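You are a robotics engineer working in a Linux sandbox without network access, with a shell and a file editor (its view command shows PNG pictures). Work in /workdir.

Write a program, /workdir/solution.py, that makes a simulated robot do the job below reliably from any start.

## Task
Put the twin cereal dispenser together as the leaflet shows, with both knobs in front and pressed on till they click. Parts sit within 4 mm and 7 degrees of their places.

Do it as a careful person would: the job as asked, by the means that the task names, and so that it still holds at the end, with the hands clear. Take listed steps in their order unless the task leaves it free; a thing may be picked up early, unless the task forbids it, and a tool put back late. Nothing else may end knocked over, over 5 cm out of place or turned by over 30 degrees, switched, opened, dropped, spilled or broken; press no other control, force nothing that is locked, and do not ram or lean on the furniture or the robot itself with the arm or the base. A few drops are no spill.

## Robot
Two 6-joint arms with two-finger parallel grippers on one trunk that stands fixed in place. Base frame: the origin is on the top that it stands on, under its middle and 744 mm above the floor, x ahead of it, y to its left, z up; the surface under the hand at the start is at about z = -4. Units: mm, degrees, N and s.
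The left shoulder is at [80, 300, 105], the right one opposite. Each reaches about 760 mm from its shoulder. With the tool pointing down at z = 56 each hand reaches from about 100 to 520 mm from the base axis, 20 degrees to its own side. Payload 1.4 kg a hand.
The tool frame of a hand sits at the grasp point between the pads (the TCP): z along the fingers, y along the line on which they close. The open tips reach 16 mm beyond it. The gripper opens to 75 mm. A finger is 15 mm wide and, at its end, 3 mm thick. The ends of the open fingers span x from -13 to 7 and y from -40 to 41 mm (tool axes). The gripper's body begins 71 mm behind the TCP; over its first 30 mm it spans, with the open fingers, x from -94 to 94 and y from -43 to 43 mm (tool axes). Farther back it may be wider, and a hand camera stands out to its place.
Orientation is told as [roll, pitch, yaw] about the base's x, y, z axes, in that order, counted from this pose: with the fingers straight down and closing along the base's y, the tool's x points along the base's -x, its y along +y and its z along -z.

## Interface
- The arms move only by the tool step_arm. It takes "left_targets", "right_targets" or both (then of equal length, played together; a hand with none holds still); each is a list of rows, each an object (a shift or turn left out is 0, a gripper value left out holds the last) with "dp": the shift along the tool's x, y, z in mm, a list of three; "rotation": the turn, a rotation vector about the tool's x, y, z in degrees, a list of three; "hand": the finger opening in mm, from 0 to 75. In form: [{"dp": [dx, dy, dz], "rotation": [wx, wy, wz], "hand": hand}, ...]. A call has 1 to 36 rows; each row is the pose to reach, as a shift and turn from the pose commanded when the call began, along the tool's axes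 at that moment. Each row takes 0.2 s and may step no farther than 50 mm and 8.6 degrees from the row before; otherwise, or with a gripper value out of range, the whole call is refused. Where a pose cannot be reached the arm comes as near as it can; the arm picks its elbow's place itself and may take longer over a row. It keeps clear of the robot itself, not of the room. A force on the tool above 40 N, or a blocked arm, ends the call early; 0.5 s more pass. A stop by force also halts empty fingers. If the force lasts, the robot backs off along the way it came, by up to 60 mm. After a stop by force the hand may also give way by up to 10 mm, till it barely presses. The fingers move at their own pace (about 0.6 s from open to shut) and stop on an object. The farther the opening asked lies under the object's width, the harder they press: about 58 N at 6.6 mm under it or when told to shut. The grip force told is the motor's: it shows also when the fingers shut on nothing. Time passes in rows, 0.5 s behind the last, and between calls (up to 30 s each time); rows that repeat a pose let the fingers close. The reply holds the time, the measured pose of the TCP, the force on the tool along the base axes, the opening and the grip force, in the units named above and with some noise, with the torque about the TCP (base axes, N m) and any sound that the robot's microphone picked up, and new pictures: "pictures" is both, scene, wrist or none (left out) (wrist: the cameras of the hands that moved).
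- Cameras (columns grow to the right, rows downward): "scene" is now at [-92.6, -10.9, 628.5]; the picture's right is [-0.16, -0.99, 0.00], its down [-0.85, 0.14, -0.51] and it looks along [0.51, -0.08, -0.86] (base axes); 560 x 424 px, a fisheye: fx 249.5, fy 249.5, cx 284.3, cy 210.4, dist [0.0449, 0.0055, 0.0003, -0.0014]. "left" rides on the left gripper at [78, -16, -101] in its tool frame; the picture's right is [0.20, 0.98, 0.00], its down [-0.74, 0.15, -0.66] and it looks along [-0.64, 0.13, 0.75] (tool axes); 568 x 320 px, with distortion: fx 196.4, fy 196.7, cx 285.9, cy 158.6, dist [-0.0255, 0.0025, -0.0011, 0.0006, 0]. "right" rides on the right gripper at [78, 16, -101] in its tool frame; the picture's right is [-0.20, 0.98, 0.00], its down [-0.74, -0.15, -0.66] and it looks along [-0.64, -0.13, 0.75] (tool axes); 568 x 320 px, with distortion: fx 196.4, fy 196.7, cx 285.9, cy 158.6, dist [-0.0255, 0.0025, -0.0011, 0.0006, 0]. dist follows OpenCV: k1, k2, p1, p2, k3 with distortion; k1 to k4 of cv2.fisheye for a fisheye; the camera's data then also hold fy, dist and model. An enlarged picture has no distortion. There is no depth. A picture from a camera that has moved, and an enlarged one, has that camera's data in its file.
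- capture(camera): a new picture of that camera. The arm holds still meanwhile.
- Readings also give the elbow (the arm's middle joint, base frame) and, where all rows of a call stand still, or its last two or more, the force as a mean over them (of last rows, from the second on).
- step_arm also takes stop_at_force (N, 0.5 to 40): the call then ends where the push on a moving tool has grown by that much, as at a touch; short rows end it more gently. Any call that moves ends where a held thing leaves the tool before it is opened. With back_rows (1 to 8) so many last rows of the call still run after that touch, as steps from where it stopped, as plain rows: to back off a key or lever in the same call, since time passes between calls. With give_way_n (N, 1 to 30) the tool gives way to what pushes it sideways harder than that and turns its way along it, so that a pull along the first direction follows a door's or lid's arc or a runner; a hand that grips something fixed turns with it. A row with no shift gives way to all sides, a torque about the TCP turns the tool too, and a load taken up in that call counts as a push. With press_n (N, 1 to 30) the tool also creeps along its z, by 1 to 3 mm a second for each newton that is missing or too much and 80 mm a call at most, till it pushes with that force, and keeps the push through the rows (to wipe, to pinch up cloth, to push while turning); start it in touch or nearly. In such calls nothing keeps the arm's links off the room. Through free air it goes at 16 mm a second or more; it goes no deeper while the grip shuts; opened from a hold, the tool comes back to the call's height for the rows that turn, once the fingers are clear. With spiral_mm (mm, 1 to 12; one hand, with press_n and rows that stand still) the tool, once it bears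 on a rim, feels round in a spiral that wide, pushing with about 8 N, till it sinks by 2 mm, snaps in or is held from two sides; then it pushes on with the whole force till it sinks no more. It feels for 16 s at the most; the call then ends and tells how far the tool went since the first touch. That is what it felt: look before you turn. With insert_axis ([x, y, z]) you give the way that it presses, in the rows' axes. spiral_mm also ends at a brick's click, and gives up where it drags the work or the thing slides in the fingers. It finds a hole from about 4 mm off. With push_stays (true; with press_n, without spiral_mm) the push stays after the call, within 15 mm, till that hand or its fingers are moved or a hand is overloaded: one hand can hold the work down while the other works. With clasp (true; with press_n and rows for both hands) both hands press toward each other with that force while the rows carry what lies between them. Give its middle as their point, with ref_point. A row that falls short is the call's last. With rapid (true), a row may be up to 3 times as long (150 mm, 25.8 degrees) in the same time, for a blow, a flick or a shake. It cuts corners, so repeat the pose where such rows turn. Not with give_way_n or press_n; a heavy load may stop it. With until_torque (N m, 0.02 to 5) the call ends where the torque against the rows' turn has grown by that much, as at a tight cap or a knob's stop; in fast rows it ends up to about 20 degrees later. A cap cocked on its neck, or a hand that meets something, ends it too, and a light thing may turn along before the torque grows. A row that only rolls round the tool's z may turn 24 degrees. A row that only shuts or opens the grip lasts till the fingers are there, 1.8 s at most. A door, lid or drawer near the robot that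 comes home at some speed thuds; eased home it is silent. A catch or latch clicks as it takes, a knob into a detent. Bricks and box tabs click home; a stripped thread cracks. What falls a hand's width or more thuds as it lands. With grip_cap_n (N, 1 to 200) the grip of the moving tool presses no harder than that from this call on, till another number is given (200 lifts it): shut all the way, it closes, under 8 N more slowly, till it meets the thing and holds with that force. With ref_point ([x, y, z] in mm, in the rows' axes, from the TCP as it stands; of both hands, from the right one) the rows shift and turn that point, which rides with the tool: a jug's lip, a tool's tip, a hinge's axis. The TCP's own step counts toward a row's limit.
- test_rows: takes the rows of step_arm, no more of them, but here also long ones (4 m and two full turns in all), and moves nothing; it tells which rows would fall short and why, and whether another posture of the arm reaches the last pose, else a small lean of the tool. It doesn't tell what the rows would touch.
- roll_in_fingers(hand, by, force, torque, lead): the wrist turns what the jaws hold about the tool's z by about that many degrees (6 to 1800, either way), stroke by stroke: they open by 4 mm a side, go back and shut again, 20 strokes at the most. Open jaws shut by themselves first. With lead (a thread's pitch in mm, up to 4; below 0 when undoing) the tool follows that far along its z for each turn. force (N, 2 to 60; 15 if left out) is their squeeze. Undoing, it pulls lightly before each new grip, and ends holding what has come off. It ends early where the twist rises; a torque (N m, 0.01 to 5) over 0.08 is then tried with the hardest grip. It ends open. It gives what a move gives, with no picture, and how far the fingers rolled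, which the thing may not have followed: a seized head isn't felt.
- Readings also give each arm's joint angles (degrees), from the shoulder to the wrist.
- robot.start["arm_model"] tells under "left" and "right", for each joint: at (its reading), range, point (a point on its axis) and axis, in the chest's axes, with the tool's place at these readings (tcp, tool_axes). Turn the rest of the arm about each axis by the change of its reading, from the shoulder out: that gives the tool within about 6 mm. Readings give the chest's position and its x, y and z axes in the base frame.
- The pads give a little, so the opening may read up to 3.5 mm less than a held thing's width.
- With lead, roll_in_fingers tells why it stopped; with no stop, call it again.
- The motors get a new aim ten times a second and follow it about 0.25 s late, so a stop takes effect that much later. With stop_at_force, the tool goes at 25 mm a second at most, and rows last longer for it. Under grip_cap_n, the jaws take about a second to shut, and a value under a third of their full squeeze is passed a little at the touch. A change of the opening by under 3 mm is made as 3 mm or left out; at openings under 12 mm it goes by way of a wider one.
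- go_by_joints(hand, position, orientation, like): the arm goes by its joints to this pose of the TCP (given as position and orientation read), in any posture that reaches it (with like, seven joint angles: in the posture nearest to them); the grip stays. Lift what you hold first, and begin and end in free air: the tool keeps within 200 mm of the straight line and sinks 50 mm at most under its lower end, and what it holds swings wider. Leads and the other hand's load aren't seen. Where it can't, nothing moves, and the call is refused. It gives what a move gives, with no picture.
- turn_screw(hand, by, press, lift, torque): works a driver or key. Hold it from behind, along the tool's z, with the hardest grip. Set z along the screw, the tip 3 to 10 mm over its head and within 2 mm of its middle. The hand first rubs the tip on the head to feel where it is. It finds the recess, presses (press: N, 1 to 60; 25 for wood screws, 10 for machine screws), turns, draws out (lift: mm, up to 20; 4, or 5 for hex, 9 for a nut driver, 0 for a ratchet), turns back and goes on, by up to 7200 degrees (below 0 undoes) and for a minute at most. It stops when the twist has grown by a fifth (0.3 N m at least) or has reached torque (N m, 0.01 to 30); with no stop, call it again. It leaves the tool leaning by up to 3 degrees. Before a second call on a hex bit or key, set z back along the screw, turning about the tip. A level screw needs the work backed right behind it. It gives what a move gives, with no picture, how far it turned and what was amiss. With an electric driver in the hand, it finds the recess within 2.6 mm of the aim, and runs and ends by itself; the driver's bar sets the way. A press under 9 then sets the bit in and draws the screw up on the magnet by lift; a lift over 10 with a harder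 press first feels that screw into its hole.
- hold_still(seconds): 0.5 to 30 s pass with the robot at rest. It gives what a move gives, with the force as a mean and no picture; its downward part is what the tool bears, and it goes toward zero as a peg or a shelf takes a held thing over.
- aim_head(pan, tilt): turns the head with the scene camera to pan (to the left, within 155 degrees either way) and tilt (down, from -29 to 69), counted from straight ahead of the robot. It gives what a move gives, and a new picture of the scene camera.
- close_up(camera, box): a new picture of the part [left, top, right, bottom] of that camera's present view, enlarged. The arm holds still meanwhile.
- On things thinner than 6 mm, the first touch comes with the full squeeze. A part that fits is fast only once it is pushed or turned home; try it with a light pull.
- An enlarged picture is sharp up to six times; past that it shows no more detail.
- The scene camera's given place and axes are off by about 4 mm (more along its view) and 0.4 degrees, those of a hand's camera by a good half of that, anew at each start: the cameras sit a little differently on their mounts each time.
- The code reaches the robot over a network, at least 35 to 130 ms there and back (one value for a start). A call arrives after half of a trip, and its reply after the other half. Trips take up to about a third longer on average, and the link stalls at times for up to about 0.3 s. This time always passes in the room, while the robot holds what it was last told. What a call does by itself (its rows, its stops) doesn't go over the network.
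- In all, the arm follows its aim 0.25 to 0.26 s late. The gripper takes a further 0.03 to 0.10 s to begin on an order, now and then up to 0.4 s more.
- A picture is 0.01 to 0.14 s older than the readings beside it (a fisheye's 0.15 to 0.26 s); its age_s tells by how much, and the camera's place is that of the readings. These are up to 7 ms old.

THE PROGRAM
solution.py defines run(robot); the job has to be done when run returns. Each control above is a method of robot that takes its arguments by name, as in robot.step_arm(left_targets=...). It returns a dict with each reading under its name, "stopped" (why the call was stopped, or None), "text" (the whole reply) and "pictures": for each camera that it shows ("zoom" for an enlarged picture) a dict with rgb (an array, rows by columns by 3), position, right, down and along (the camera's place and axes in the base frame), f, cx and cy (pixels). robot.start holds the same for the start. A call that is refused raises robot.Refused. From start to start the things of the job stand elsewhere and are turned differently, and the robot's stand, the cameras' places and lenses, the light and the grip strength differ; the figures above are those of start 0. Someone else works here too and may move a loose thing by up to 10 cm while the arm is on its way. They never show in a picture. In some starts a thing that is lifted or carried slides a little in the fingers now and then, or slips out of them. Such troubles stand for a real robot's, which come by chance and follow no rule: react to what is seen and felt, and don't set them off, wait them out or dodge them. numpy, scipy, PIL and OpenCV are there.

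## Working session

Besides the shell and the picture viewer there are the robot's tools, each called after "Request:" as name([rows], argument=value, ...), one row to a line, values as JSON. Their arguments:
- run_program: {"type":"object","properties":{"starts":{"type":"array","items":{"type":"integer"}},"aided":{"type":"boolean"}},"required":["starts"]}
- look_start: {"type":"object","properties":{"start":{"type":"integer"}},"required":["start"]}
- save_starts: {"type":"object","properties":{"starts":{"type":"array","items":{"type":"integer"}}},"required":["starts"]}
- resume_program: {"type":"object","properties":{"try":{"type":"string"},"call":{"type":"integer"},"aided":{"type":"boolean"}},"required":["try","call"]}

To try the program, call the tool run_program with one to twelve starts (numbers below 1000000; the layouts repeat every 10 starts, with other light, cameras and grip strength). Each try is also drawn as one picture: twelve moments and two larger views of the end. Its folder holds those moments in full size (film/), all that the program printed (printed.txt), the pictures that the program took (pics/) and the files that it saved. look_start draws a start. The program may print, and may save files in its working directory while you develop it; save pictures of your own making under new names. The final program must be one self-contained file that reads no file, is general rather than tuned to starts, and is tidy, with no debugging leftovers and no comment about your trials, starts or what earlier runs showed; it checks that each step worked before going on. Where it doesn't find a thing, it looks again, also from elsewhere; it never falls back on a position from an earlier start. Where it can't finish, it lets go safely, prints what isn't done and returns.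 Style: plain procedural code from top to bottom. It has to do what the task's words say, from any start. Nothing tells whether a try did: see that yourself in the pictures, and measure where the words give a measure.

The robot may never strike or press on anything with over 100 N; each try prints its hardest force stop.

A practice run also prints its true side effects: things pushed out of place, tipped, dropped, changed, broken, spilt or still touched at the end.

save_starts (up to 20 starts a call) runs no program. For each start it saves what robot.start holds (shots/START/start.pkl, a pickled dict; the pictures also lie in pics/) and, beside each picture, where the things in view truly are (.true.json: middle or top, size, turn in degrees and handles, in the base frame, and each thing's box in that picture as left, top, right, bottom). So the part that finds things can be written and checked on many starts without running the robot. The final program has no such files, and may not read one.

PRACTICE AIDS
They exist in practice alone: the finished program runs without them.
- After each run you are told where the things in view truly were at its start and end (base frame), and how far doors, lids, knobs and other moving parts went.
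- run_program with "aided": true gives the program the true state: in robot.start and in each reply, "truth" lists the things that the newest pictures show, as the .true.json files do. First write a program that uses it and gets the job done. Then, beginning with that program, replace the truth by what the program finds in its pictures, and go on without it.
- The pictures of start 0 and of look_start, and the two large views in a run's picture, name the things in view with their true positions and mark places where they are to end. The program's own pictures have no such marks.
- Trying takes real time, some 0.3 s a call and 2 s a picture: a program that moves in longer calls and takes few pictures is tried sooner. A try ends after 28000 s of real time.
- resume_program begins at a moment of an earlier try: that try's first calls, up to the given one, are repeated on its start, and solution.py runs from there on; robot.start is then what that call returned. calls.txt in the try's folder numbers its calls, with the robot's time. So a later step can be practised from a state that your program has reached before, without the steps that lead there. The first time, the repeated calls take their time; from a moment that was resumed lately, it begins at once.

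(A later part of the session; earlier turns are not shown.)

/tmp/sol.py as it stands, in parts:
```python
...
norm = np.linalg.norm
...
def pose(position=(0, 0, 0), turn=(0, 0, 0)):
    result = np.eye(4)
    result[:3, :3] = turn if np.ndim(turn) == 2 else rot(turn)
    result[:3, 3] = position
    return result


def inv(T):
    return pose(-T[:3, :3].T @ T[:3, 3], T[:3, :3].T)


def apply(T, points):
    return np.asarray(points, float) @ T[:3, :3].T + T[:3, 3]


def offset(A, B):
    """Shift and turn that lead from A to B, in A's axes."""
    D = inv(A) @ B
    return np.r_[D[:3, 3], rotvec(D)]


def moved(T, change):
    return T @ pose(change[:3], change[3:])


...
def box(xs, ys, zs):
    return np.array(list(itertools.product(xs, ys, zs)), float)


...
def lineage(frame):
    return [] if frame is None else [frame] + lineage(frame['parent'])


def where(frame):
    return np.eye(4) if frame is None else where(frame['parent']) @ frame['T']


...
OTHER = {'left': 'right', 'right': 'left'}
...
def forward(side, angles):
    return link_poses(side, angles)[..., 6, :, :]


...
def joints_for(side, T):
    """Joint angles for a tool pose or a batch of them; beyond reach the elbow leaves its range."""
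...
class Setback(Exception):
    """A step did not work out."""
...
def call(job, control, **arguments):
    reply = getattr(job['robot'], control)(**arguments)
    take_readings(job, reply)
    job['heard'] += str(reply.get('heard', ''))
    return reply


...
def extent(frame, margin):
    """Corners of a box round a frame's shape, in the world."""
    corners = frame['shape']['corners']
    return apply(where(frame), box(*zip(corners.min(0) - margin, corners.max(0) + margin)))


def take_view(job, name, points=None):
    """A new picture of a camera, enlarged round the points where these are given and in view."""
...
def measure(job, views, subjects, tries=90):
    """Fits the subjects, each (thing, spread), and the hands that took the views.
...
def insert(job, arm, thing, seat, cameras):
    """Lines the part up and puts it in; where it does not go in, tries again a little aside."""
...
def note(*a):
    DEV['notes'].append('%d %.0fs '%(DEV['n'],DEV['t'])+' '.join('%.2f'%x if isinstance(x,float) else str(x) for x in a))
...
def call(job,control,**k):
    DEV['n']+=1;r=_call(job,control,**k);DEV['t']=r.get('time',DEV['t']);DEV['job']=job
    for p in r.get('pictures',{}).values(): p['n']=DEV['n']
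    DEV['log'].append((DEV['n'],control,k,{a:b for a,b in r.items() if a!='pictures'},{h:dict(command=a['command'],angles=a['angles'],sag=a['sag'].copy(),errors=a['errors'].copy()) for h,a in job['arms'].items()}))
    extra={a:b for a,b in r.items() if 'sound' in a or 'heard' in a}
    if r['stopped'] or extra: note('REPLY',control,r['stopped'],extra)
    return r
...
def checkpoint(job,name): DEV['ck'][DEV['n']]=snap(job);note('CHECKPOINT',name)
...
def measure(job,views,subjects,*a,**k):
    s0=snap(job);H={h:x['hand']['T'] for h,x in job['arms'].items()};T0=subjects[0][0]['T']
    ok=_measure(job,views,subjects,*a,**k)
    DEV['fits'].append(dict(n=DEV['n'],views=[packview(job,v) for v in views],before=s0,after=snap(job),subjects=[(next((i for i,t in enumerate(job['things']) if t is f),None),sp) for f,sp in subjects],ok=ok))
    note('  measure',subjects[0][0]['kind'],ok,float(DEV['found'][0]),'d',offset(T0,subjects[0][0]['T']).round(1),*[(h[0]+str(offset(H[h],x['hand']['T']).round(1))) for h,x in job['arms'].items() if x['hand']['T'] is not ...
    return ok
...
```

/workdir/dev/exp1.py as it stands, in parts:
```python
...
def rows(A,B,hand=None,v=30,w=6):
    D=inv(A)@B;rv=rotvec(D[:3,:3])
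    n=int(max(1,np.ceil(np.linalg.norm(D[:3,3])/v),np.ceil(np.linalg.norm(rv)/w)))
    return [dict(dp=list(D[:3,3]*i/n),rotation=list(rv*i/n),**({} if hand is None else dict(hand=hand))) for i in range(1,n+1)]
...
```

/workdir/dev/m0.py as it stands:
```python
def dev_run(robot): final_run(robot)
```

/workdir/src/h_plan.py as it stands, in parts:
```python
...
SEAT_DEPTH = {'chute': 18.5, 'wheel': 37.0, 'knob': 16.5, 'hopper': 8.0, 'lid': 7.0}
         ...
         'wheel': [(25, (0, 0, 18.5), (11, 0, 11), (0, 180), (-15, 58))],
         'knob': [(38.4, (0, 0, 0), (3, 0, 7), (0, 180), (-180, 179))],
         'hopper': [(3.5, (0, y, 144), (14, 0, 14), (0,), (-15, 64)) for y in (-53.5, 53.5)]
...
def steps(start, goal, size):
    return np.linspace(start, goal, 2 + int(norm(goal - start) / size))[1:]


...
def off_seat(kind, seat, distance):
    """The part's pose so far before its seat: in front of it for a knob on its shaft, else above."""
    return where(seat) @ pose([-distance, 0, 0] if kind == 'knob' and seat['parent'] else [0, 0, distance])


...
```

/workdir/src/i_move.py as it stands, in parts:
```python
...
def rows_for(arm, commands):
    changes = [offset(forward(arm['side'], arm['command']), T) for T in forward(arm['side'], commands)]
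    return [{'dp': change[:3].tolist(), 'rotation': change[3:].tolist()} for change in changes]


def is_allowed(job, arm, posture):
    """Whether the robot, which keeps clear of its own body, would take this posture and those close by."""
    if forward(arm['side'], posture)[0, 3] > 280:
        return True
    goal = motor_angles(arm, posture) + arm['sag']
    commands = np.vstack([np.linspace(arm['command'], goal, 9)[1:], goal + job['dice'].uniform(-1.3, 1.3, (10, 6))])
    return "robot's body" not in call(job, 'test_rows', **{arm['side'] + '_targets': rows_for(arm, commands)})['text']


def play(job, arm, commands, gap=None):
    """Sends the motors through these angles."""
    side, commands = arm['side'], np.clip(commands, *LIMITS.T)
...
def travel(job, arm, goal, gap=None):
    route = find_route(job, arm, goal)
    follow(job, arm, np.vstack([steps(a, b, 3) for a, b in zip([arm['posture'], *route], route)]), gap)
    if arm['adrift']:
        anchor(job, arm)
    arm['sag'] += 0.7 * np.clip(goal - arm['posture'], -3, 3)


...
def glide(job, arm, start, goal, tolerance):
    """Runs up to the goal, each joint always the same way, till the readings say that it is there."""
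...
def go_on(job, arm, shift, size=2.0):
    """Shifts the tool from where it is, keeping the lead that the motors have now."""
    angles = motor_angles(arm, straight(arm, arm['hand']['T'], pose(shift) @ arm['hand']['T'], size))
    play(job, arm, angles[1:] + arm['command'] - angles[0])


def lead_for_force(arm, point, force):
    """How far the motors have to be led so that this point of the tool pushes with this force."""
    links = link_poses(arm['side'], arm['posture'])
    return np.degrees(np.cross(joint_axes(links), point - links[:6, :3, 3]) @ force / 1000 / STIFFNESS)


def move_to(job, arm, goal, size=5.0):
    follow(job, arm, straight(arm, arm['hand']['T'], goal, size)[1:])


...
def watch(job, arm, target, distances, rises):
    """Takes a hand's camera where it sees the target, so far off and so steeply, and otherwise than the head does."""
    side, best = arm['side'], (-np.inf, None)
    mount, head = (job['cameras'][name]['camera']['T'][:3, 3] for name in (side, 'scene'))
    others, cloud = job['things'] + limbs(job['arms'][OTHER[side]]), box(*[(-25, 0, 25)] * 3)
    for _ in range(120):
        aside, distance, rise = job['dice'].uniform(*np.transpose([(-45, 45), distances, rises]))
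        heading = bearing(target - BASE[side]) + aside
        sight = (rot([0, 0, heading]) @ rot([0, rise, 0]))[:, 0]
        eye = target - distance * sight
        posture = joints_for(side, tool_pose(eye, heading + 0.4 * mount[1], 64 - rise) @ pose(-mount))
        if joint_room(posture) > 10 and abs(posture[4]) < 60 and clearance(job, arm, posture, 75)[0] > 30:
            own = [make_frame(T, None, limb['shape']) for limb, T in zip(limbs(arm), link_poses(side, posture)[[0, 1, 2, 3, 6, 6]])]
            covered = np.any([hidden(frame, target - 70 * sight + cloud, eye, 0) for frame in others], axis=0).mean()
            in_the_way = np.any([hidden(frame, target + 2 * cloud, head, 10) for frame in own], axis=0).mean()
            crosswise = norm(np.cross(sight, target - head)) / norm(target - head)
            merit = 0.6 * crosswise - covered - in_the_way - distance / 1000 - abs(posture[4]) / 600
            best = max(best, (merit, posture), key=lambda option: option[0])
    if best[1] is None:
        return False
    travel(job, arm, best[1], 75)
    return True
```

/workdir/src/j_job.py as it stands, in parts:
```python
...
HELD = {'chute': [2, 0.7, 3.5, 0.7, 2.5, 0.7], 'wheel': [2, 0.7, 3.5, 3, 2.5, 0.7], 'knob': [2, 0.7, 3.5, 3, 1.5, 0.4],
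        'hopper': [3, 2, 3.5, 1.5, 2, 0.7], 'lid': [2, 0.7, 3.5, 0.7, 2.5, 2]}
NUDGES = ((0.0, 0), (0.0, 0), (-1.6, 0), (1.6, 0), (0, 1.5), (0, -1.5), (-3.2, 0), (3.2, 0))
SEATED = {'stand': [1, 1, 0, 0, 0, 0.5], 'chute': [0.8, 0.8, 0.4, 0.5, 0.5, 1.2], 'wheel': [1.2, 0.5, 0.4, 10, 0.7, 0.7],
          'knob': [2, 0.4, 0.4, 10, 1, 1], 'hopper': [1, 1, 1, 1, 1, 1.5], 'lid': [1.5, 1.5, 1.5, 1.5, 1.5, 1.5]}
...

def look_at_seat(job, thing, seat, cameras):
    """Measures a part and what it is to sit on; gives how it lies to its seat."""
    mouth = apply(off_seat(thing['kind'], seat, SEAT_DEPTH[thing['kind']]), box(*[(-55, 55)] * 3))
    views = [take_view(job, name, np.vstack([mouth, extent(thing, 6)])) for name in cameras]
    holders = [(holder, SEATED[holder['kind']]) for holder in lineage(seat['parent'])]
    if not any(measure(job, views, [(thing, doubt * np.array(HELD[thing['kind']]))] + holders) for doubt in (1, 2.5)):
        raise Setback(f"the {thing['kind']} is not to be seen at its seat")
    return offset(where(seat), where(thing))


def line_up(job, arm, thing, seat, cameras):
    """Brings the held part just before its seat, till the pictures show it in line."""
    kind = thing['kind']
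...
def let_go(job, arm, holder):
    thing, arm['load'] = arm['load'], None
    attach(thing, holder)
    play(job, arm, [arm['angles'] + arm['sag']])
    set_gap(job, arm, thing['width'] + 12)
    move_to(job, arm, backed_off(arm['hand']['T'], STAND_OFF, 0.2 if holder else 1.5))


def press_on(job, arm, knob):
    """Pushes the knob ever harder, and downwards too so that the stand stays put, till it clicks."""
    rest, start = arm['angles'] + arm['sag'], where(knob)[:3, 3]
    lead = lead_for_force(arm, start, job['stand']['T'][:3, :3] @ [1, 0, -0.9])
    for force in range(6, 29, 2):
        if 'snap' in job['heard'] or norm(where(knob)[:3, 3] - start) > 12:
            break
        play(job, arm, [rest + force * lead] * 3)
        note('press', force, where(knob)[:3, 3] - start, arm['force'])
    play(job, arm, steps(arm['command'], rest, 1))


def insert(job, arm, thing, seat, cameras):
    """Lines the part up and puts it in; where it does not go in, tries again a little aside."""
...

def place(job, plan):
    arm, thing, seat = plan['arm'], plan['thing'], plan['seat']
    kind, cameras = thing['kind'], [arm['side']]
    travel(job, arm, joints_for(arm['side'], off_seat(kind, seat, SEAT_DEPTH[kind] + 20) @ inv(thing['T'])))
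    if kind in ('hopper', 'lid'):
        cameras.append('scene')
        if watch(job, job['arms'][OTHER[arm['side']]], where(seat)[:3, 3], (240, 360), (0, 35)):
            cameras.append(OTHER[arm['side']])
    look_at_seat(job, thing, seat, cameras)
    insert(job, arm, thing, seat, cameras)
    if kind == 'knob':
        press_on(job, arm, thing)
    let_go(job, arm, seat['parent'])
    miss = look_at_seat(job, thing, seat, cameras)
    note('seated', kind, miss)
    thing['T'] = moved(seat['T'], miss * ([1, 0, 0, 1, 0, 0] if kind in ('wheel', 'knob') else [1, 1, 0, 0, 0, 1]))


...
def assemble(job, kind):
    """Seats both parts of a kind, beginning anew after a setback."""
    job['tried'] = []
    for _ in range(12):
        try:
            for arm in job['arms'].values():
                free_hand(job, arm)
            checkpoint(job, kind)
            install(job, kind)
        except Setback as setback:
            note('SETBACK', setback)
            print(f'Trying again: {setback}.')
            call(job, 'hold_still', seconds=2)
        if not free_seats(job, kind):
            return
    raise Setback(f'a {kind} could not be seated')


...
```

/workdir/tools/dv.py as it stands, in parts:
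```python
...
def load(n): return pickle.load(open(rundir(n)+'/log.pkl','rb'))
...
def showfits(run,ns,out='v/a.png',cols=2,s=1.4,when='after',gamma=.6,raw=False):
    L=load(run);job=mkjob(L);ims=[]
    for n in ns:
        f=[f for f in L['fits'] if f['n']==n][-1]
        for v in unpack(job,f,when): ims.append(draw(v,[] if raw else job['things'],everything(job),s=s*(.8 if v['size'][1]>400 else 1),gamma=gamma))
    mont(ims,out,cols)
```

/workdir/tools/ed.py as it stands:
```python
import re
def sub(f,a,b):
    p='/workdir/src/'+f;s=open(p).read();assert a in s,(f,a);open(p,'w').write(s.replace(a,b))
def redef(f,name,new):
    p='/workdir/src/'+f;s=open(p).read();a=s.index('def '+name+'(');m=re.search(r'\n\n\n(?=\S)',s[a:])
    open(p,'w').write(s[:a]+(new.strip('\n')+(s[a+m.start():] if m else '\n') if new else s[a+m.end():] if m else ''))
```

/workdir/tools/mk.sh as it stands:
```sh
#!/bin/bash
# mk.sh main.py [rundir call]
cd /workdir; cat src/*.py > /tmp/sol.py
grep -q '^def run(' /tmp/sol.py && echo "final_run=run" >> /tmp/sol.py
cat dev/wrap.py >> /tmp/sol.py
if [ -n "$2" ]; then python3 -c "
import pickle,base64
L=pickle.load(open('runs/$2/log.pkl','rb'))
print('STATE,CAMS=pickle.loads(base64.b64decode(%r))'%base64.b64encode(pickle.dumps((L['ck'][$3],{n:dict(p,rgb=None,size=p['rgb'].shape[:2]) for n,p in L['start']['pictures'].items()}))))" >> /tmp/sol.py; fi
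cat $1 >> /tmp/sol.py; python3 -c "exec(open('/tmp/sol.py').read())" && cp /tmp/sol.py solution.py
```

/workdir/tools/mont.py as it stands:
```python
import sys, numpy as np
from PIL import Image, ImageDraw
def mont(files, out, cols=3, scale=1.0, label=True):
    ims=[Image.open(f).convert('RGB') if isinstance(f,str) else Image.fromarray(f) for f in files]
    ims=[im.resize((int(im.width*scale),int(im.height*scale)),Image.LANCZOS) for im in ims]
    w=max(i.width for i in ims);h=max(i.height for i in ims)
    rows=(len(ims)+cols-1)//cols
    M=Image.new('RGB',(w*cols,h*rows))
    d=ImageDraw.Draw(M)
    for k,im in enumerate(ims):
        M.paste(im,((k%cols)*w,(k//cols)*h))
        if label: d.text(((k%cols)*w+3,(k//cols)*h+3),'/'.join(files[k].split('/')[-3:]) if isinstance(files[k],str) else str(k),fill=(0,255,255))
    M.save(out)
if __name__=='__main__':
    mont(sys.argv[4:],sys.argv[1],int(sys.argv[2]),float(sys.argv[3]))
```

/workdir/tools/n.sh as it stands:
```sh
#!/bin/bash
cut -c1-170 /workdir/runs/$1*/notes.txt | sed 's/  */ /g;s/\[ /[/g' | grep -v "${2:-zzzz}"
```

```bash
cd /workdir && tools/n.sh 015_start1 'glide\|best_fit\|camfit\|measure\|CHECK\|gap\|press\|line_up' | cut -c1-130; echo; tools/n.sh 015_start2 'glide\|best_fit\|camfit\|measure\|CHECK\|gap\|press\|line_up' | cut -c1-130; grep -h "REPLY" runs/015_start3/notes.txt | cut -c1-200
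```

```text
4 6s table 3.20 -58 -524 718
104 98s plan chute left 3.07 10.00 [177. 208.] [158. 92. 0.]
134 144s plan chute left 8.53 25.00 [157. 89.] [364. 170. 95.]
153 180s down chute [0.06 -0.11 0.78 -0.58 -0.41 -0.26] [0.2 -1.1 5.4]
154 180s short 0.76
158 185s seated chute [-0.16 0.28 0.45 -0.27 0.29 -0.22]
169 190s plan chute left 7.35 25.00 [232. -45.] [373. 42. 95.]
201 253s down chute [0.96 0.42 0.53 -0.03 -0.3 0.1 ] [-0.2 -0.8 2.6]
202 253s short 0.42
206 258s seated chute [0.18 0.04 0.07 -0.02 0.27 0.06]
207 260s SETBACK the left arm does not reach far enough
220 270s plan wheel left 4.37 20.00 [261. 327.] [364. 171. 140.]
245 322s down wheel [-0.18 -0.25 1.29 -0.52 -0.26 -0.65] [0.4 -0.3 3.1]
246 322s short 1.85
250 327s seated wheel [0.01 -0.45 1.32 11.5 0.18 -0.02]
258 332s plan wheel left 6.52 32.50 [283. -183.] [373. 42. 140.]
283 386s down wheel [-0.08 0.85 15.67 -1.88 -2.41 -0.49] [-2.2 0.2 7.6]
284 386s short 16.27
296 409s down wheel [-0.04 0.05 1.48 -0.73 -0.75 -0.06] [1. -1.1 3. ]
297 409s short 2.20
301 414s seated wheel [-0.24 -0.46 1.4 11.85 0.51 0.4 ]
315 422s plan knob left 5.67 35.00 [133. 448.] [318. 169. 140.]
327 458s SETBACK the left arm stopped: out of reach
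344 478s plan knob left 4.69 27.50 [128. 450.] [318. 169. 140.]
368 533s down knob [-15.32 -0.79 2.48 -0.09 3.86 -1.8 ] [-6.7 -0.7 3.3]
369 533s short 15.42
377 547s down knob [-16.79 -0.16 1.57 0.17 4.05 -2. ] [-7.3 -1.1 4.8]
378 547s short 16.69
386 562s down knob [-15.05 -1.5 2.07 0.39 3.96 -1.61] [-6.9 -1. 4.7]
387 562s short 15.49
400 585s down knob [-18.46 1.13 -1.69 -0.04 4.98 -1.93] [-7.2 -0.4 2.9]
401 585s short 18.78
408 597s down knob [-6.23 -1.37 2.54 0.28 2.17 -1.1 ] [-6. 0.2 1.5]
409 597s short 5.07
418 613s down knob [-17.95 -0.66 -1.37 0.26 4.86 -2.53] [-7.9 0.1 3. ]
419 613s short 18.48
437 645s down knob [-17.61 -3.07 0.91 -1.05 4.08 -1.9 ] [-6.3 -0.6 5.5]
438 645s short 17.27
450 668s down knob [-18.01 2.61 0.69 -0.67 4.91 -1.92] [-6.8 0.6 1.3]
451 668s short 18.62
452 670s SETBACK the knob does not go in
476 711s plan knob left 3.73 20.00 [128. 451.] [319. 169. 141.]
501 767s down knob [-14.75 -0.25 0.85 -1.37 3.64 -0.84] [-5.9 -0.3 4.2]
502 767s short 14.46
514 788s down knob [-12.88 0.07 0.85 0.46 3.25 -0.99] [-4.9 0.5 2.3]
515 788s short 12.68
544 840s down knob [-12.41 -0.38 0.44 0.07 3.03 -1.37] [-4.6 0.3 4.4]
545 840s short 12.69
563 873s down knob [-14.48 2.28 0.6 -0.49 4.51 -1.34] [-5.9 -0.3 0.2]
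564 873s short 16.13
580 902s down knob [-2.06 -0.49 1.85 -0.84 1.77 -1.17] [-2.9 -0.3 0.7]
581 902s short 4.35
587 910s REPLY step_arm None {'heard': 'snap'}
592 919s seated knob [-3.05 -0.33 1.15 1.4 -0.08 -0.95]
599 925s plan knob right 7.74 45.00 [400. -326.] [326. 40. 141.]
633 995s down knob [-5.9 -0.07 0.12 -1.7 1.53 1.37] [-5.8 -2.1 2.2]
634 995s short 7.62
669 1059s down knob [-7.88 0.54 2.58 -2.56 1.63 1.82] [-6.3 -1.6 2.2]
670 1059s short 9.50
706 1123s down knob [-7.07 1.25 2.18 -1.32 1.79 0.48] [-7.3 -2.6 1.8]
707 1123s short 9.19
743 1187s down knob [-18.77 0.93 -1.79 -9.21 4. 2.97] [-8.9 -2.4 3.5]
744 1187s short 18.84
785 1263s down knob [-5.5 -0.04 3. 2.02 0.68 2.15] [-4.8 -2.8 1.5]
786 1263s short 5.76
814 1313s down knob [-17.75 0.05 -2.2 -1.03 4. 3.29] [-7.4 -2.6 2.3]
815 1313s short 21.15
844 1364s down knob [-7.3 -1.65 -0.22 0.13 2.78 2.28] [-5.1 -1.5 0.9]
845 1364s short 7.81
885 1439s down knob [-9.1 0.39 -1.08 -4.2 2.58 1.44] [-10.7 -6.7 4.6]
886 1439s short 10.22
887 1441s SETBACK the knob does not go in
1195 1488s SETBACK a knob lies so that no hand can take it
1263 1568s SETBACK final row 18 goes too far
1263 1568s real 2385 cpu 185

4 6s table -14.40 -72 -460 784
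57 96s plan chute left 8.12 25.00 [233. 220.] [383. 125. 95.]
81 144s down chute [0.07 0.09 0.5 -0.15 -0.45 0.14] [-0.2 -1.1 3.9]
82 144s short 0.75
86 149s seated chute [-0.5 0.39 0.6 -0.06 0.47 0.04]
164 155s plan chute left 3.16 12.50 [188. -78.] [199. 118. 0.]
194 206s plan chute left 8.46 25.00 [197. 120.] [368. -3. 95.]
225 271s down chute [-0.09 -0.27 0.45 -0.38 -0.42 0.29] [0.4 -0.7 3. ]
226 271s short 0.59
230 276s seated chute [-0.27 -0.11 0.23 -0.22 0.35 0.26]
244 290s plan wheel left 5.84 30.00 [160. -152.] [368. -4. 140.]
273 355s down wheel [6.04 -0.25 35.09 -3.17 -5.65 0.27] [-2. 0.1 9.9]
274 355s short 36.47
294 399s down wheel [-0.02 0.15 1.27 -0.88 -0.15 -0.12] [1. -1. 2.1]
295 399s short 2.00
299 404s seated wheel [1.16 -0.45 0.72 11.45 0.21 0.22]
309 413s plan wheel left 8.46 25.00 [368. 333.] [382. 125. 140.]
333 461s down wheel [-0.09 -0.62 1.65 -0.61 -0.49 -0.5 ] [-0.4 -0.9 3. ]
334 461s short 1.76
338 466s seated wheel [0.6 -0.4 0.35 11.34 0.19 -0.06]
700 471s SETBACK a knob lies so that no hand can take it
1030 558s SETBACK a knob lies so that no hand can take it
1351 648s SETBACK a knob lies so that no hand can take it
1619 744s SETBACK a knob lies so that no hand can take it
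1910 821s SETBACK final row 18 goes too far
1910 821s real 1278 cpu 314
65 117s REPLY step_arm stopped in row 7 (left hand): the held thing left the tool; the commanded pose is now the measured one {}
408 574s REPLY step_arm None {'heard': 'snap'}
862 1387s REPLY step_arm stopped in row 19 (left hand): the held thing left the tool; the commanded pose is now the measured one {'heard': 'thud'}
1411 2119s REPLY step_arm None {'heard': 'snap'}
1439 2174s REPLY step_arm stopped in row 16 (left hand): the held thing left the tool; the commanded pose is now the measured one {}
```

View /workdir/runs/015_start1/film.png

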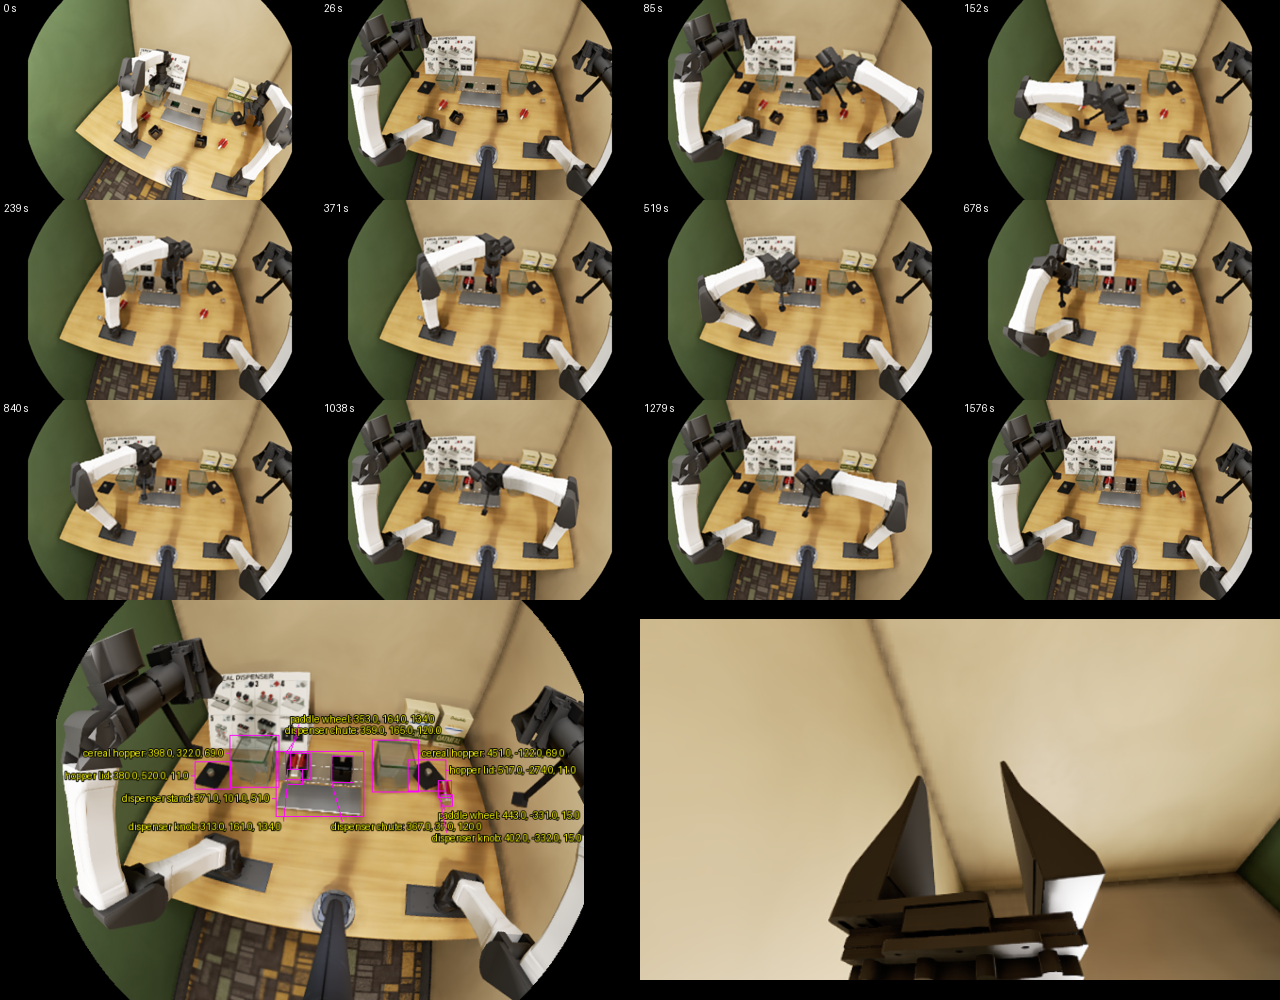

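```bash
cd /workdir && cat > dev/t4.py <<'E'
import sys;sys.path.insert(0,'tools')
from dv import *
import collections
L=load((15,2))
c=collections.Counter()
for n,ctl,k,r,a in L['log']:
    if ctl=='test_rows' and 340<n<700:
        side=list(k)[0].split('_')[0];rows=k[side+'_targets'];T0=forward(side,a[side]['command'])
        T=moved(T0,np.r_[rows[7]['dp'],rows[7]['rotation']])
        if norm(T[:2,3]-[114,-204])<40:
            key=(side,tuple(T[:3,3].round()),tuple(T[:3,2].round(2)),tuple(joints_for(side,T).round()))
            if key not in c: print(side,T[:3,3].round(),T[:3,2].round(2),joints_for(side,T).round(),r['text'][:260].replace('\n',' '))
            c[key]+=1
print(sum(c.values()),len(c))
E
python3 dev/t4.py | cut -c1-380 | tail -22
python3 -c "
import sys;sys.path.insert(0,'tools')
from dv import *
showfits((15,1),[367,407,632,634],cols=2,s=1.1)"
```

```text
right [ 114.00 -207.00   24.00] [-0.24  0.01 -0.97] [ 32.00 -15.00 145.00  62.00  -8.00  39.00] right hand would fall short: row 10, 14, 15, 16 (row 10: the arm would meet the robot's body; short by 5.0 mm and 1.0 degrees; another posture of the arm reaches the last pose)
8 1
```

View /workdir/v/a.png

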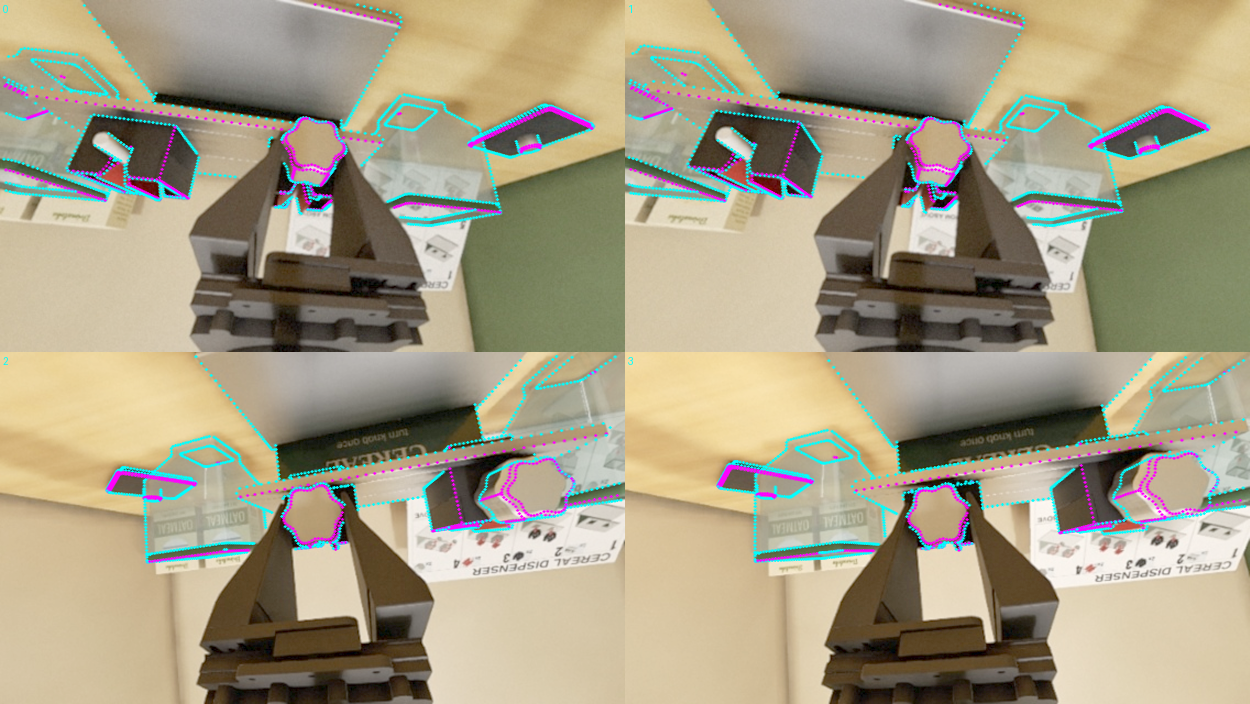

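```bash
cd /workdir && cat > /tmp/e.py <<'E'
import sys;sys.path.insert(0,'tools')
from ed import *
sub('h_plan.py',"""'knob': [(38.4, (0, 0, 0), (3, 0, 7), (0, 180), (-180, 179))],""","""'knob': [(38.4, (0, 0, 0), (3, 0, 7), (0, 180), (-180, 179)), (24, (0, 0, 0), (5, 0, 5), (90, 270), (-30, 29))],""")
sub('i_move.py',"""    return "robot's body" not in call(job, 'test_rows', **{arm['side'] + '_targets': rows_for(arm, commands)})['text']
""","""    try:
        return "robot's body" not in call(job, 'test_rows', **{arm['side'] + '_targets': rows_for(arm, commands)})['text']
    except job['robot'].Refused:
        return False
""")
sub('i_move.py',"""so far off and so steeply, and otherwise than the head does.""","""so far off and so steeply, and otherwise than the others do.""")
sub('i_move.py',"""    mount, head = (job['cameras'][name]['camera']['T'][:3, 3] for name in (side, 'scene'))
""","""    mount = job['cameras'][side]['camera']['T'][:3, 3]
    eyes = np.array([where(job['cameras'][name]['camera'])[:3, 3] for name in ('scene', OTHER[side])])
""")
sub('i_move.py',"target + 2 * cloud, head, 10)","target + 2 * cloud, eyes[0], 10)")
sub('i_move.py',"""            crosswise = norm(np.cross(sight, target - head)) / norm(target - head)
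            merit = 0.6 * crosswise""","""            crosswise = norm(np.cross(sight, target - eyes), axis=1) / norm(target - eyes, axis=1)
            merit = 0.5 * crosswise.sum()""")
redef('j_job.py','look_at_seat','''
def look_at_seat(job, thing, seat, cameras):
    """Measures a part and what it is to sit on; gives how it lies to its seat, whose roll follows a round part."""
    mouth = apply(off_seat(thing['kind'], seat, SEAT_DEPTH[thing['kind']]), box(*[(-55, 55)] * 3))
    views = [take_view(job, name, np.vstack([mouth, extent(thing, 6)])) for name in cameras]
    holders = [(holder, SEATED[holder['kind']]) for holder in lineage(seat['parent'])]
    if not any(measure(job, views, [(thing, doubt * np.array(HELD[thing['kind']]))] + holders) for doubt in (1, 2.5)):
        raise Setback(f"the {thing['kind']} is not to be seen at its seat")
    if thing['kind'] in ('wheel', 'knob'):
        seat['T'] = seat['T'] @ pose(turn=[offset(where(seat), where(thing))[3], 0, 0])
    return offset(where(seat), where(thing))
''')
redef('j_job.py','line_up','''
def line_up(job, arm, thing, seat, aside, cameras):
    """Brings the held part just before its seat, and so far aside, till the pictures show it there."""
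    kind = thing['kind']
    for distance in SEAT_DEPTH[kind] + np.array([11, 4, 4, 4, 4]):
        start, goal = (off_seat(kind, seat, d) @ pose(aside) @ inv(thing['T']) for d in (distance + 9, distance))
        glide(job, arm, start, goal, 0.5 if distance < SEAT_DEPTH[kind] + 5 else 2)
        look_at_seat(job, thing, seat, cameras)
        miss = offset(off_seat(kind, seat, SEAT_DEPTH[kind] + 4) @ pose(aside), where(thing))
        note('line_up', kind, miss)
        if norm(np.delete(miss[:3], 0 if kind == 'knob' else 2)) < 0.7 and norm(miss[:3]) < 2 and norm(miss[3:]) < 1.2:
            return
''')
redef('j_job.py','press_on','''
def press_on(job, arm, knob):
    """Pushes the knob ever harder, and downwards too so that the stand stays put; tells whether it clicked."""
    rest, start = arm['angles'] + arm['sag'], where(knob)[:3, 3]
    for force in range(6, 35, 2):
        if 'snap' in job['heard'] or norm(where(knob)[:3, 3] - start) > 15 or norm(arm['force']) > 35:
            break
        push = job['stand']['T'][:3, :3] @ [force, 0, -min(0.9 * force, 18)]
        play(job, arm, [rest + lead_for_force(arm, start, push)] * 3)
        note('press', force, where(knob)[:3, 3] - start, arm['force'])
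    play(job, arm, steps(arm['command'], rest, 1))
    return 'snap' in job['heard']
''')
redef('j_job.py','insert','''
def draw_back(job, arm, distance):
    """Draws the held part back along the way in which it goes onto its seat."""
    thing = arm['load']
    move_to(job, arm, pose(distance * (-where(thing)[:3, 0] if thing['kind'] == 'knob' else np.eye(3)[2])) @ arm['hand']['T'])


def insert(job, arm, thing, seat, cameras):
    """Lines the part up and puts it in; where it does not go in, tries again a little aside."""
    kind = thing['kind']
    axis = 0 if kind == 'knob' else 2
    for nudge in NUDGES:
        line_up(job, arm, thing, seat, np.insert(nudge, axis, 0) + [0, 0, 0.6], cameras)
        checkpoint(job, 'lined')
        job['heard'] = ''
        go_on(job, arm, (where(seat) - off_seat(kind, seat, SEAT_DEPTH[kind] + 9))[:3, 3])
        note('down', kind, offset(where(seat), where(thing)), arm['force'])
        short = abs(look_at_seat(job, thing, seat, cameras)[axis])
        note('short', short)
        if press_on(job, arm, thing) if kind == 'knob' and short < 11 else short < 3.8:
            return
        draw_back(job, arm, SEAT_DEPTH[kind] + 15 - short)
    raise Setback(f'the {kind} does not go in')
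''')
redef('j_job.py','place','''
def place(job, plan):
    arm, thing, seat = plan['arm'], plan['thing'], plan['seat']
    kind, cameras = thing['kind'], [arm['side'], 'scene']
    travel(job, arm, joints_for(arm['side'], off_seat(kind, seat, SEAT_DEPTH[kind] + 22) @ inv(thing['T'])))
    if watch(job, job['arms'][OTHER[arm['side']]], where(seat)[:3, 3], (240, 360), (0, 35)):
        cameras.append(OTHER[arm['side']])
    look_at_seat(job, thing, seat, cameras)
    insert(job, arm, thing, seat, cameras)
    let_go(job, arm, seat['parent'])
    miss = look_at_seat(job, thing, seat, cameras)
    note('seated', kind, miss)
    thing['T'] = moved(seat['T'], miss * ([1, 0, 0, 1, 0, 0] if kind in ('wheel', 'knob') else [1, 1, 0, 0, 0, 1]))
''')
sub('j_job.py',"except Setback as setback:","except (Setback, job['robot'].Refused) as setback:")
E
python3 /tmp/e.py; cat dev/m3.py; grep -h CHECK runs/015_start[123]/notes.txt | grep knob | head -20; cat dev/shapefit.py dev/hop.py; tools/n.sh 015_start1 | sed -n '/^315/,/^330/p'
```

```text
def dev_run(robot):
    job=resume(robot);arm=job['arms']['left'];thing=arm['load']
    wheel=max((t for t in job['things'] if t['kind']=='wheel'),key=lambda t:where(t)[1,3])
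    press_on(job,arm,thing);let_go(job,arm,wheel)
    for kind in ('knob','hopper','lid'):
        for _ in range(4):
            checkpoint(job,kind)
            if free_seats(job,kind): install(job,kind)
301 414s CHECKPOINT knob
330 464s CHECKPOINT knob
463 701s CHECKPOINT knob
592 919s CHECKPOINT knob
902 1482s CHECKPOINT knob
1196 1568s CHECKPOINT knob
338 466s CHECKPOINT knob
701 558s CHECKPOINT knob
1031 648s CHECKPOINT knob
1352 744s CHECKPOINT knob
1620 821s CHECKPOINT knob
355 488s CHECKPOINT knob
413 582s CHECKPOINT knob
647 998s CHECKPOINT knob
863 1390s CHECKPOINT knob
1041 1474s CHECKPOINT knob
1183 1730s CHECKPOINT knob
1354 2023s CHECKPOINT knob
from scipy.spatial import cKDTree
def bundle(P,build,groups,fixed=(),iters=7,sig0=3,prior=.5):
    """groups: list of (views, frames, free, blockers); frames' shapes replaced by build(P)[frame['key']]"""
    keys=[k for k in P if k not in fixed]
    for it,sig in enumerate(np.geomspace(sig0,.9,iters)):
        SH=build(P);D={n:[] for n in SH}
        for k in keys:
            S2=build(dict(P,**{k:P[k]+.003}))
            for n,sh in SH.items():
                s2=S2[n];d,i=cKDTree(np.c_[s2['point'],s2['n1']+s2['n2']]).query(np.c_[sh['point'],sh['n1']+sh['n2']])
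                D[n].append((s2['point'][i]-sh['point'])/.003*(d<.02)[:,None])
        tree={n:cKDTree(SH[n]['point']) for n in SH};Hs=np.eye(len(keys))*prior;g=np.zeros(len(keys));FS=[]
        for pairs,free in groups:
            m6=6*len(free);H=np.zeros((m6+len(keys),)*2);b=np.zeros(len(H));fr2=[(f,np.diag(s)) for f,s in free]
            for v,frames,bl in pairs:
              for fr in frames: fr['shape']=SH[fr['key']]
              for fr in frames:
                pts,px,nr,o=visible_edges(v,fr,bl);T=where(fr)
                if len(pts)<10: continue
                idx=tree[fr['key']].query(apply(inv(T),pts))[1]
                unit=np.hypot(.5,.3*v['f']/apply(inv(where(v['camera'])),pts)[:,2:])
                A=np.einsum('na,nak->nk',nr,pixel_rates(v,fr,pts,px,fr2))/unit
                B=np.array([((project(v,pts+.01*d[idx]@T[:3,:3].T)-px)*nr).sum(1)*100 for d in D[fr['key']]]).T/unit
                pl,stg=edges_nearby(v,px,nr,int(8+3*sig));pl=pl/unit
                m=(stg*np.exp(-.5*(pl/sig)**2))**2;share=m/(.03+m.sum(1,keepdims=True))*.3*np.where(o,1,.5)[:,None];FS.append(np.sqrt(m.max(1)).mean())
                Jm=np.c_[A,B];H+=(Jm.T*share.sum(1))@Jm;b+=(share*pl).sum(1)@Jm
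            H[:m6,:m6]+=np.eye(m6)
            b[:m6]-=np.concatenate([offset(f.setdefault('T0',f['T']),f['T'])/np.maximum(s,1e-3)*(np.array(s)>0) for f,s in free])
            Hi=np.linalg.inv(H[:m6,:m6]);K=H[m6:,:m6]@Hi;Hs+=H[m6:,m6:]-K@H[:m6,m6:];g+=b[m6:]-K@b[:m6]
            free[0][0]['upd']=(Hi@b[:m6],K.T)
        dp=np.clip(np.linalg.solve(Hs,g),-1,1)
        for k,d in zip(keys,dp): P[k]+=d
        for pairs,free in groups:
            a,Kt=free[0][0]['upd']
            for (f,s),c in zip(free,(a-Kt@dp).reshape(-1,6)): f['T']=moved(f['T'],c*s)
    sd=np.sqrt(np.diag(np.linalg.inv(Hs)))
    print(len(groups),round(np.mean(FS),3),' '.join(f'{k}={P[k]:.2f}'+('?' if s>.3 else '') for k,s in zip(keys,sd)))
exec(open('/workdir/tools/dv.py').read());exec(open('/workdir/dev/shapefit.py').read())
rs=rounded_square
def build(p):
    funnel=np.vstack([rs(p['h'],p['r'],p['z1']),rs(p['b'],p['rb'],p['zb']),rs(p['k2'],p['r2'],p['zk'])])
    collar=np.vstack([rs(p['k'],p['rk'],0),rs(p['k'],p['rk'],p['zk'])])
    return {0:make_shape([funnel,collar]+around(box((53,54),(-50,50),(p['z0']+.5,p['z1']-.5)),4),4,clear=(0,1),loops=[rs(p['h'],p['r'],p['z0']),rs(p['th'],p['rt'],p['zt'])])}
P=dict(h=55.5,r=7,z0=141.5,z1=149.5,b=55,rb=6,zb=50,k2=31,r2=5,zk=11.5,k=33,rk=3,th=26.5,rt=4,zt=9)
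SH=build(P);G=[]
D=pickle.load(open('dev/views.pkl','rb'))
for p,c,h,hd in D['hopper']:
    f=dict(make_frame(np.eye(4),None,SH[0]),key=0);bl=[]
    if h:
        a=make_arm(h);a['hand']['T']=hd
        for g,s in zip(a['fingers'],(1,-1)): g['T']=pose([0,s*37.5,0])
        bl=[a['hand']]+a['fingers']
    G.append(([(make_view(p,make_frame(c)),[f],bl)],[(f,np.array([4,4,4,2,2,2.]))]))
L=load(11)
for F in L['fits']:
    if F['n'] in (55,57,60,63,68,87,112,119,124,126,129,139,152,175):
        job=mkjob(L);V=unpack(job,F);t=job['things'][F['subjects'][0][0]]
        for v in V:
            f=dict(make_frame(where(t),None,SH[0]),key=0)
            G.append(([(v,[f],[x for x in everything(job) if x is not t])],[(f,np.array([3,3,3,1,1,1.]))]))
for rep in range(2):
    print(np.array([fit([g[0][0][0]],g[0][0][1],g[1],g[0][0][2],60)[0][0] for g in G]))
    bundle(P,build,G,iters=10,sig0=2.5,fixed=('b',))
mont([draw(*G[a][0][0],gamma=.7,s=1.3,crop=(480,480)) for a in (0,1,5,16,17,20)],'v/a.png',3)
315 422s plan knob left 5.67 35.00 [133. 448.] [318. 169. 140.]
319 435s measure knob True 0.34 d [-3.9 -1.1 0. 0. 0. 1.1] l[2.9 -0.3 0.6 0.6 -0.6 -1.1]
320 438s glide 1 [-0.66 0.08 -1.29] sag [0.1 -0.4 -0.31 -0.06 0.33 -0.2 ]
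321 438s measure knob True 0.46 d [-0.9 3. 0. 0. 0. -1.3] l[0.2 3.1 -1.1 -0.6 0.2 0.3]
327 458s SETBACK the left arm stopped: out of reach
329 461s gap 65.50 65.40
330 464s CHECKPOINT knob
```

```bash
cd /workdir && tools/mk.sh dev/m0.py && cat dev/t_plan.py | head -40
```

```text
exec(open('/workdir/tools/dv.py').read())
is_allowed=lambda *a:True
def layout(s):
    st=pickle.load(open(f'shots/{s}/start.pkl','rb'));job=make_job(types.SimpleNamespace(start=st))
    tr=json.load(open(glob.glob(f'shots/{s}/pics/*scene*.true.json')[0]))['things']
    for t in tr[:11]:
        n=t['name'].split()[-1];job['things'].append(dict(make_frame(pose(t['centre'][:2]+[RESTS[n][0][2,3]],[0,0,t['yaw']+90])@pose([9.4 if n=='wheel' else 0,0,0]),None,SHAPES[n]),kind=n))
    job['stand']=job['things'][0]
    b=min((t for t in tr if 'box' in t['name']),key=lambda t:t['centre'][1]);T=pose(b['centre'][:2]+[0],[0,0,b['yaw']+90])
    for xs,ys in (((-110,900),(-1500,1500)),((-1900,900),(-900,-95)),((-1900,900),(1130,1900))): job['fixtures'].append(make_frame(T,None,make_shape([box(xs,ys,(0,1200))],300)))
    for a in job['arms'].values(): a['angles']=joints_for(a['side'],tool_pose([280,BASE[a['side']][1],440],0,82));place_arm(a)
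    return job
def chain(job,thing,seat):
    out=''
    for _ in range(6):
        try: p=plan_next_move(job,thing,seat)
        except Setback: return out+'FAIL'
        out+='%s%d/%d'%(p['arm']['side'][0],np.degrees(np.arctan2(p['grasp'][0,2]+p['grasp'][1,2],-p['grasp'][2,2])),p['merit'])
        thing.update(T=p['seat']['T'],parent=p['seat']['parent'])
        if thing['parent']: return out
        out+='>'
    return out+'LOOP'
if __name__=='__main__':
  for s in range(10):
    job=layout(s);t0=time.time();o=[]
    for kind in SEATS:
        o.append(kind[0].upper())
        for _ in range(2):
            seat=free_seats(job,kind)[0];side=apply(inv(job['stand']['T']),where(seat)[:3,3])[1]
            thing=max(loose_parts(job,kind),key=lambda t:side*t['T'][1,3]);o.append(chain(job,thing,seat));thing.update(T=seat['T'],parent=seat['parent'])
    print(s,*o,'%ds'%(time.time()-t0))
```

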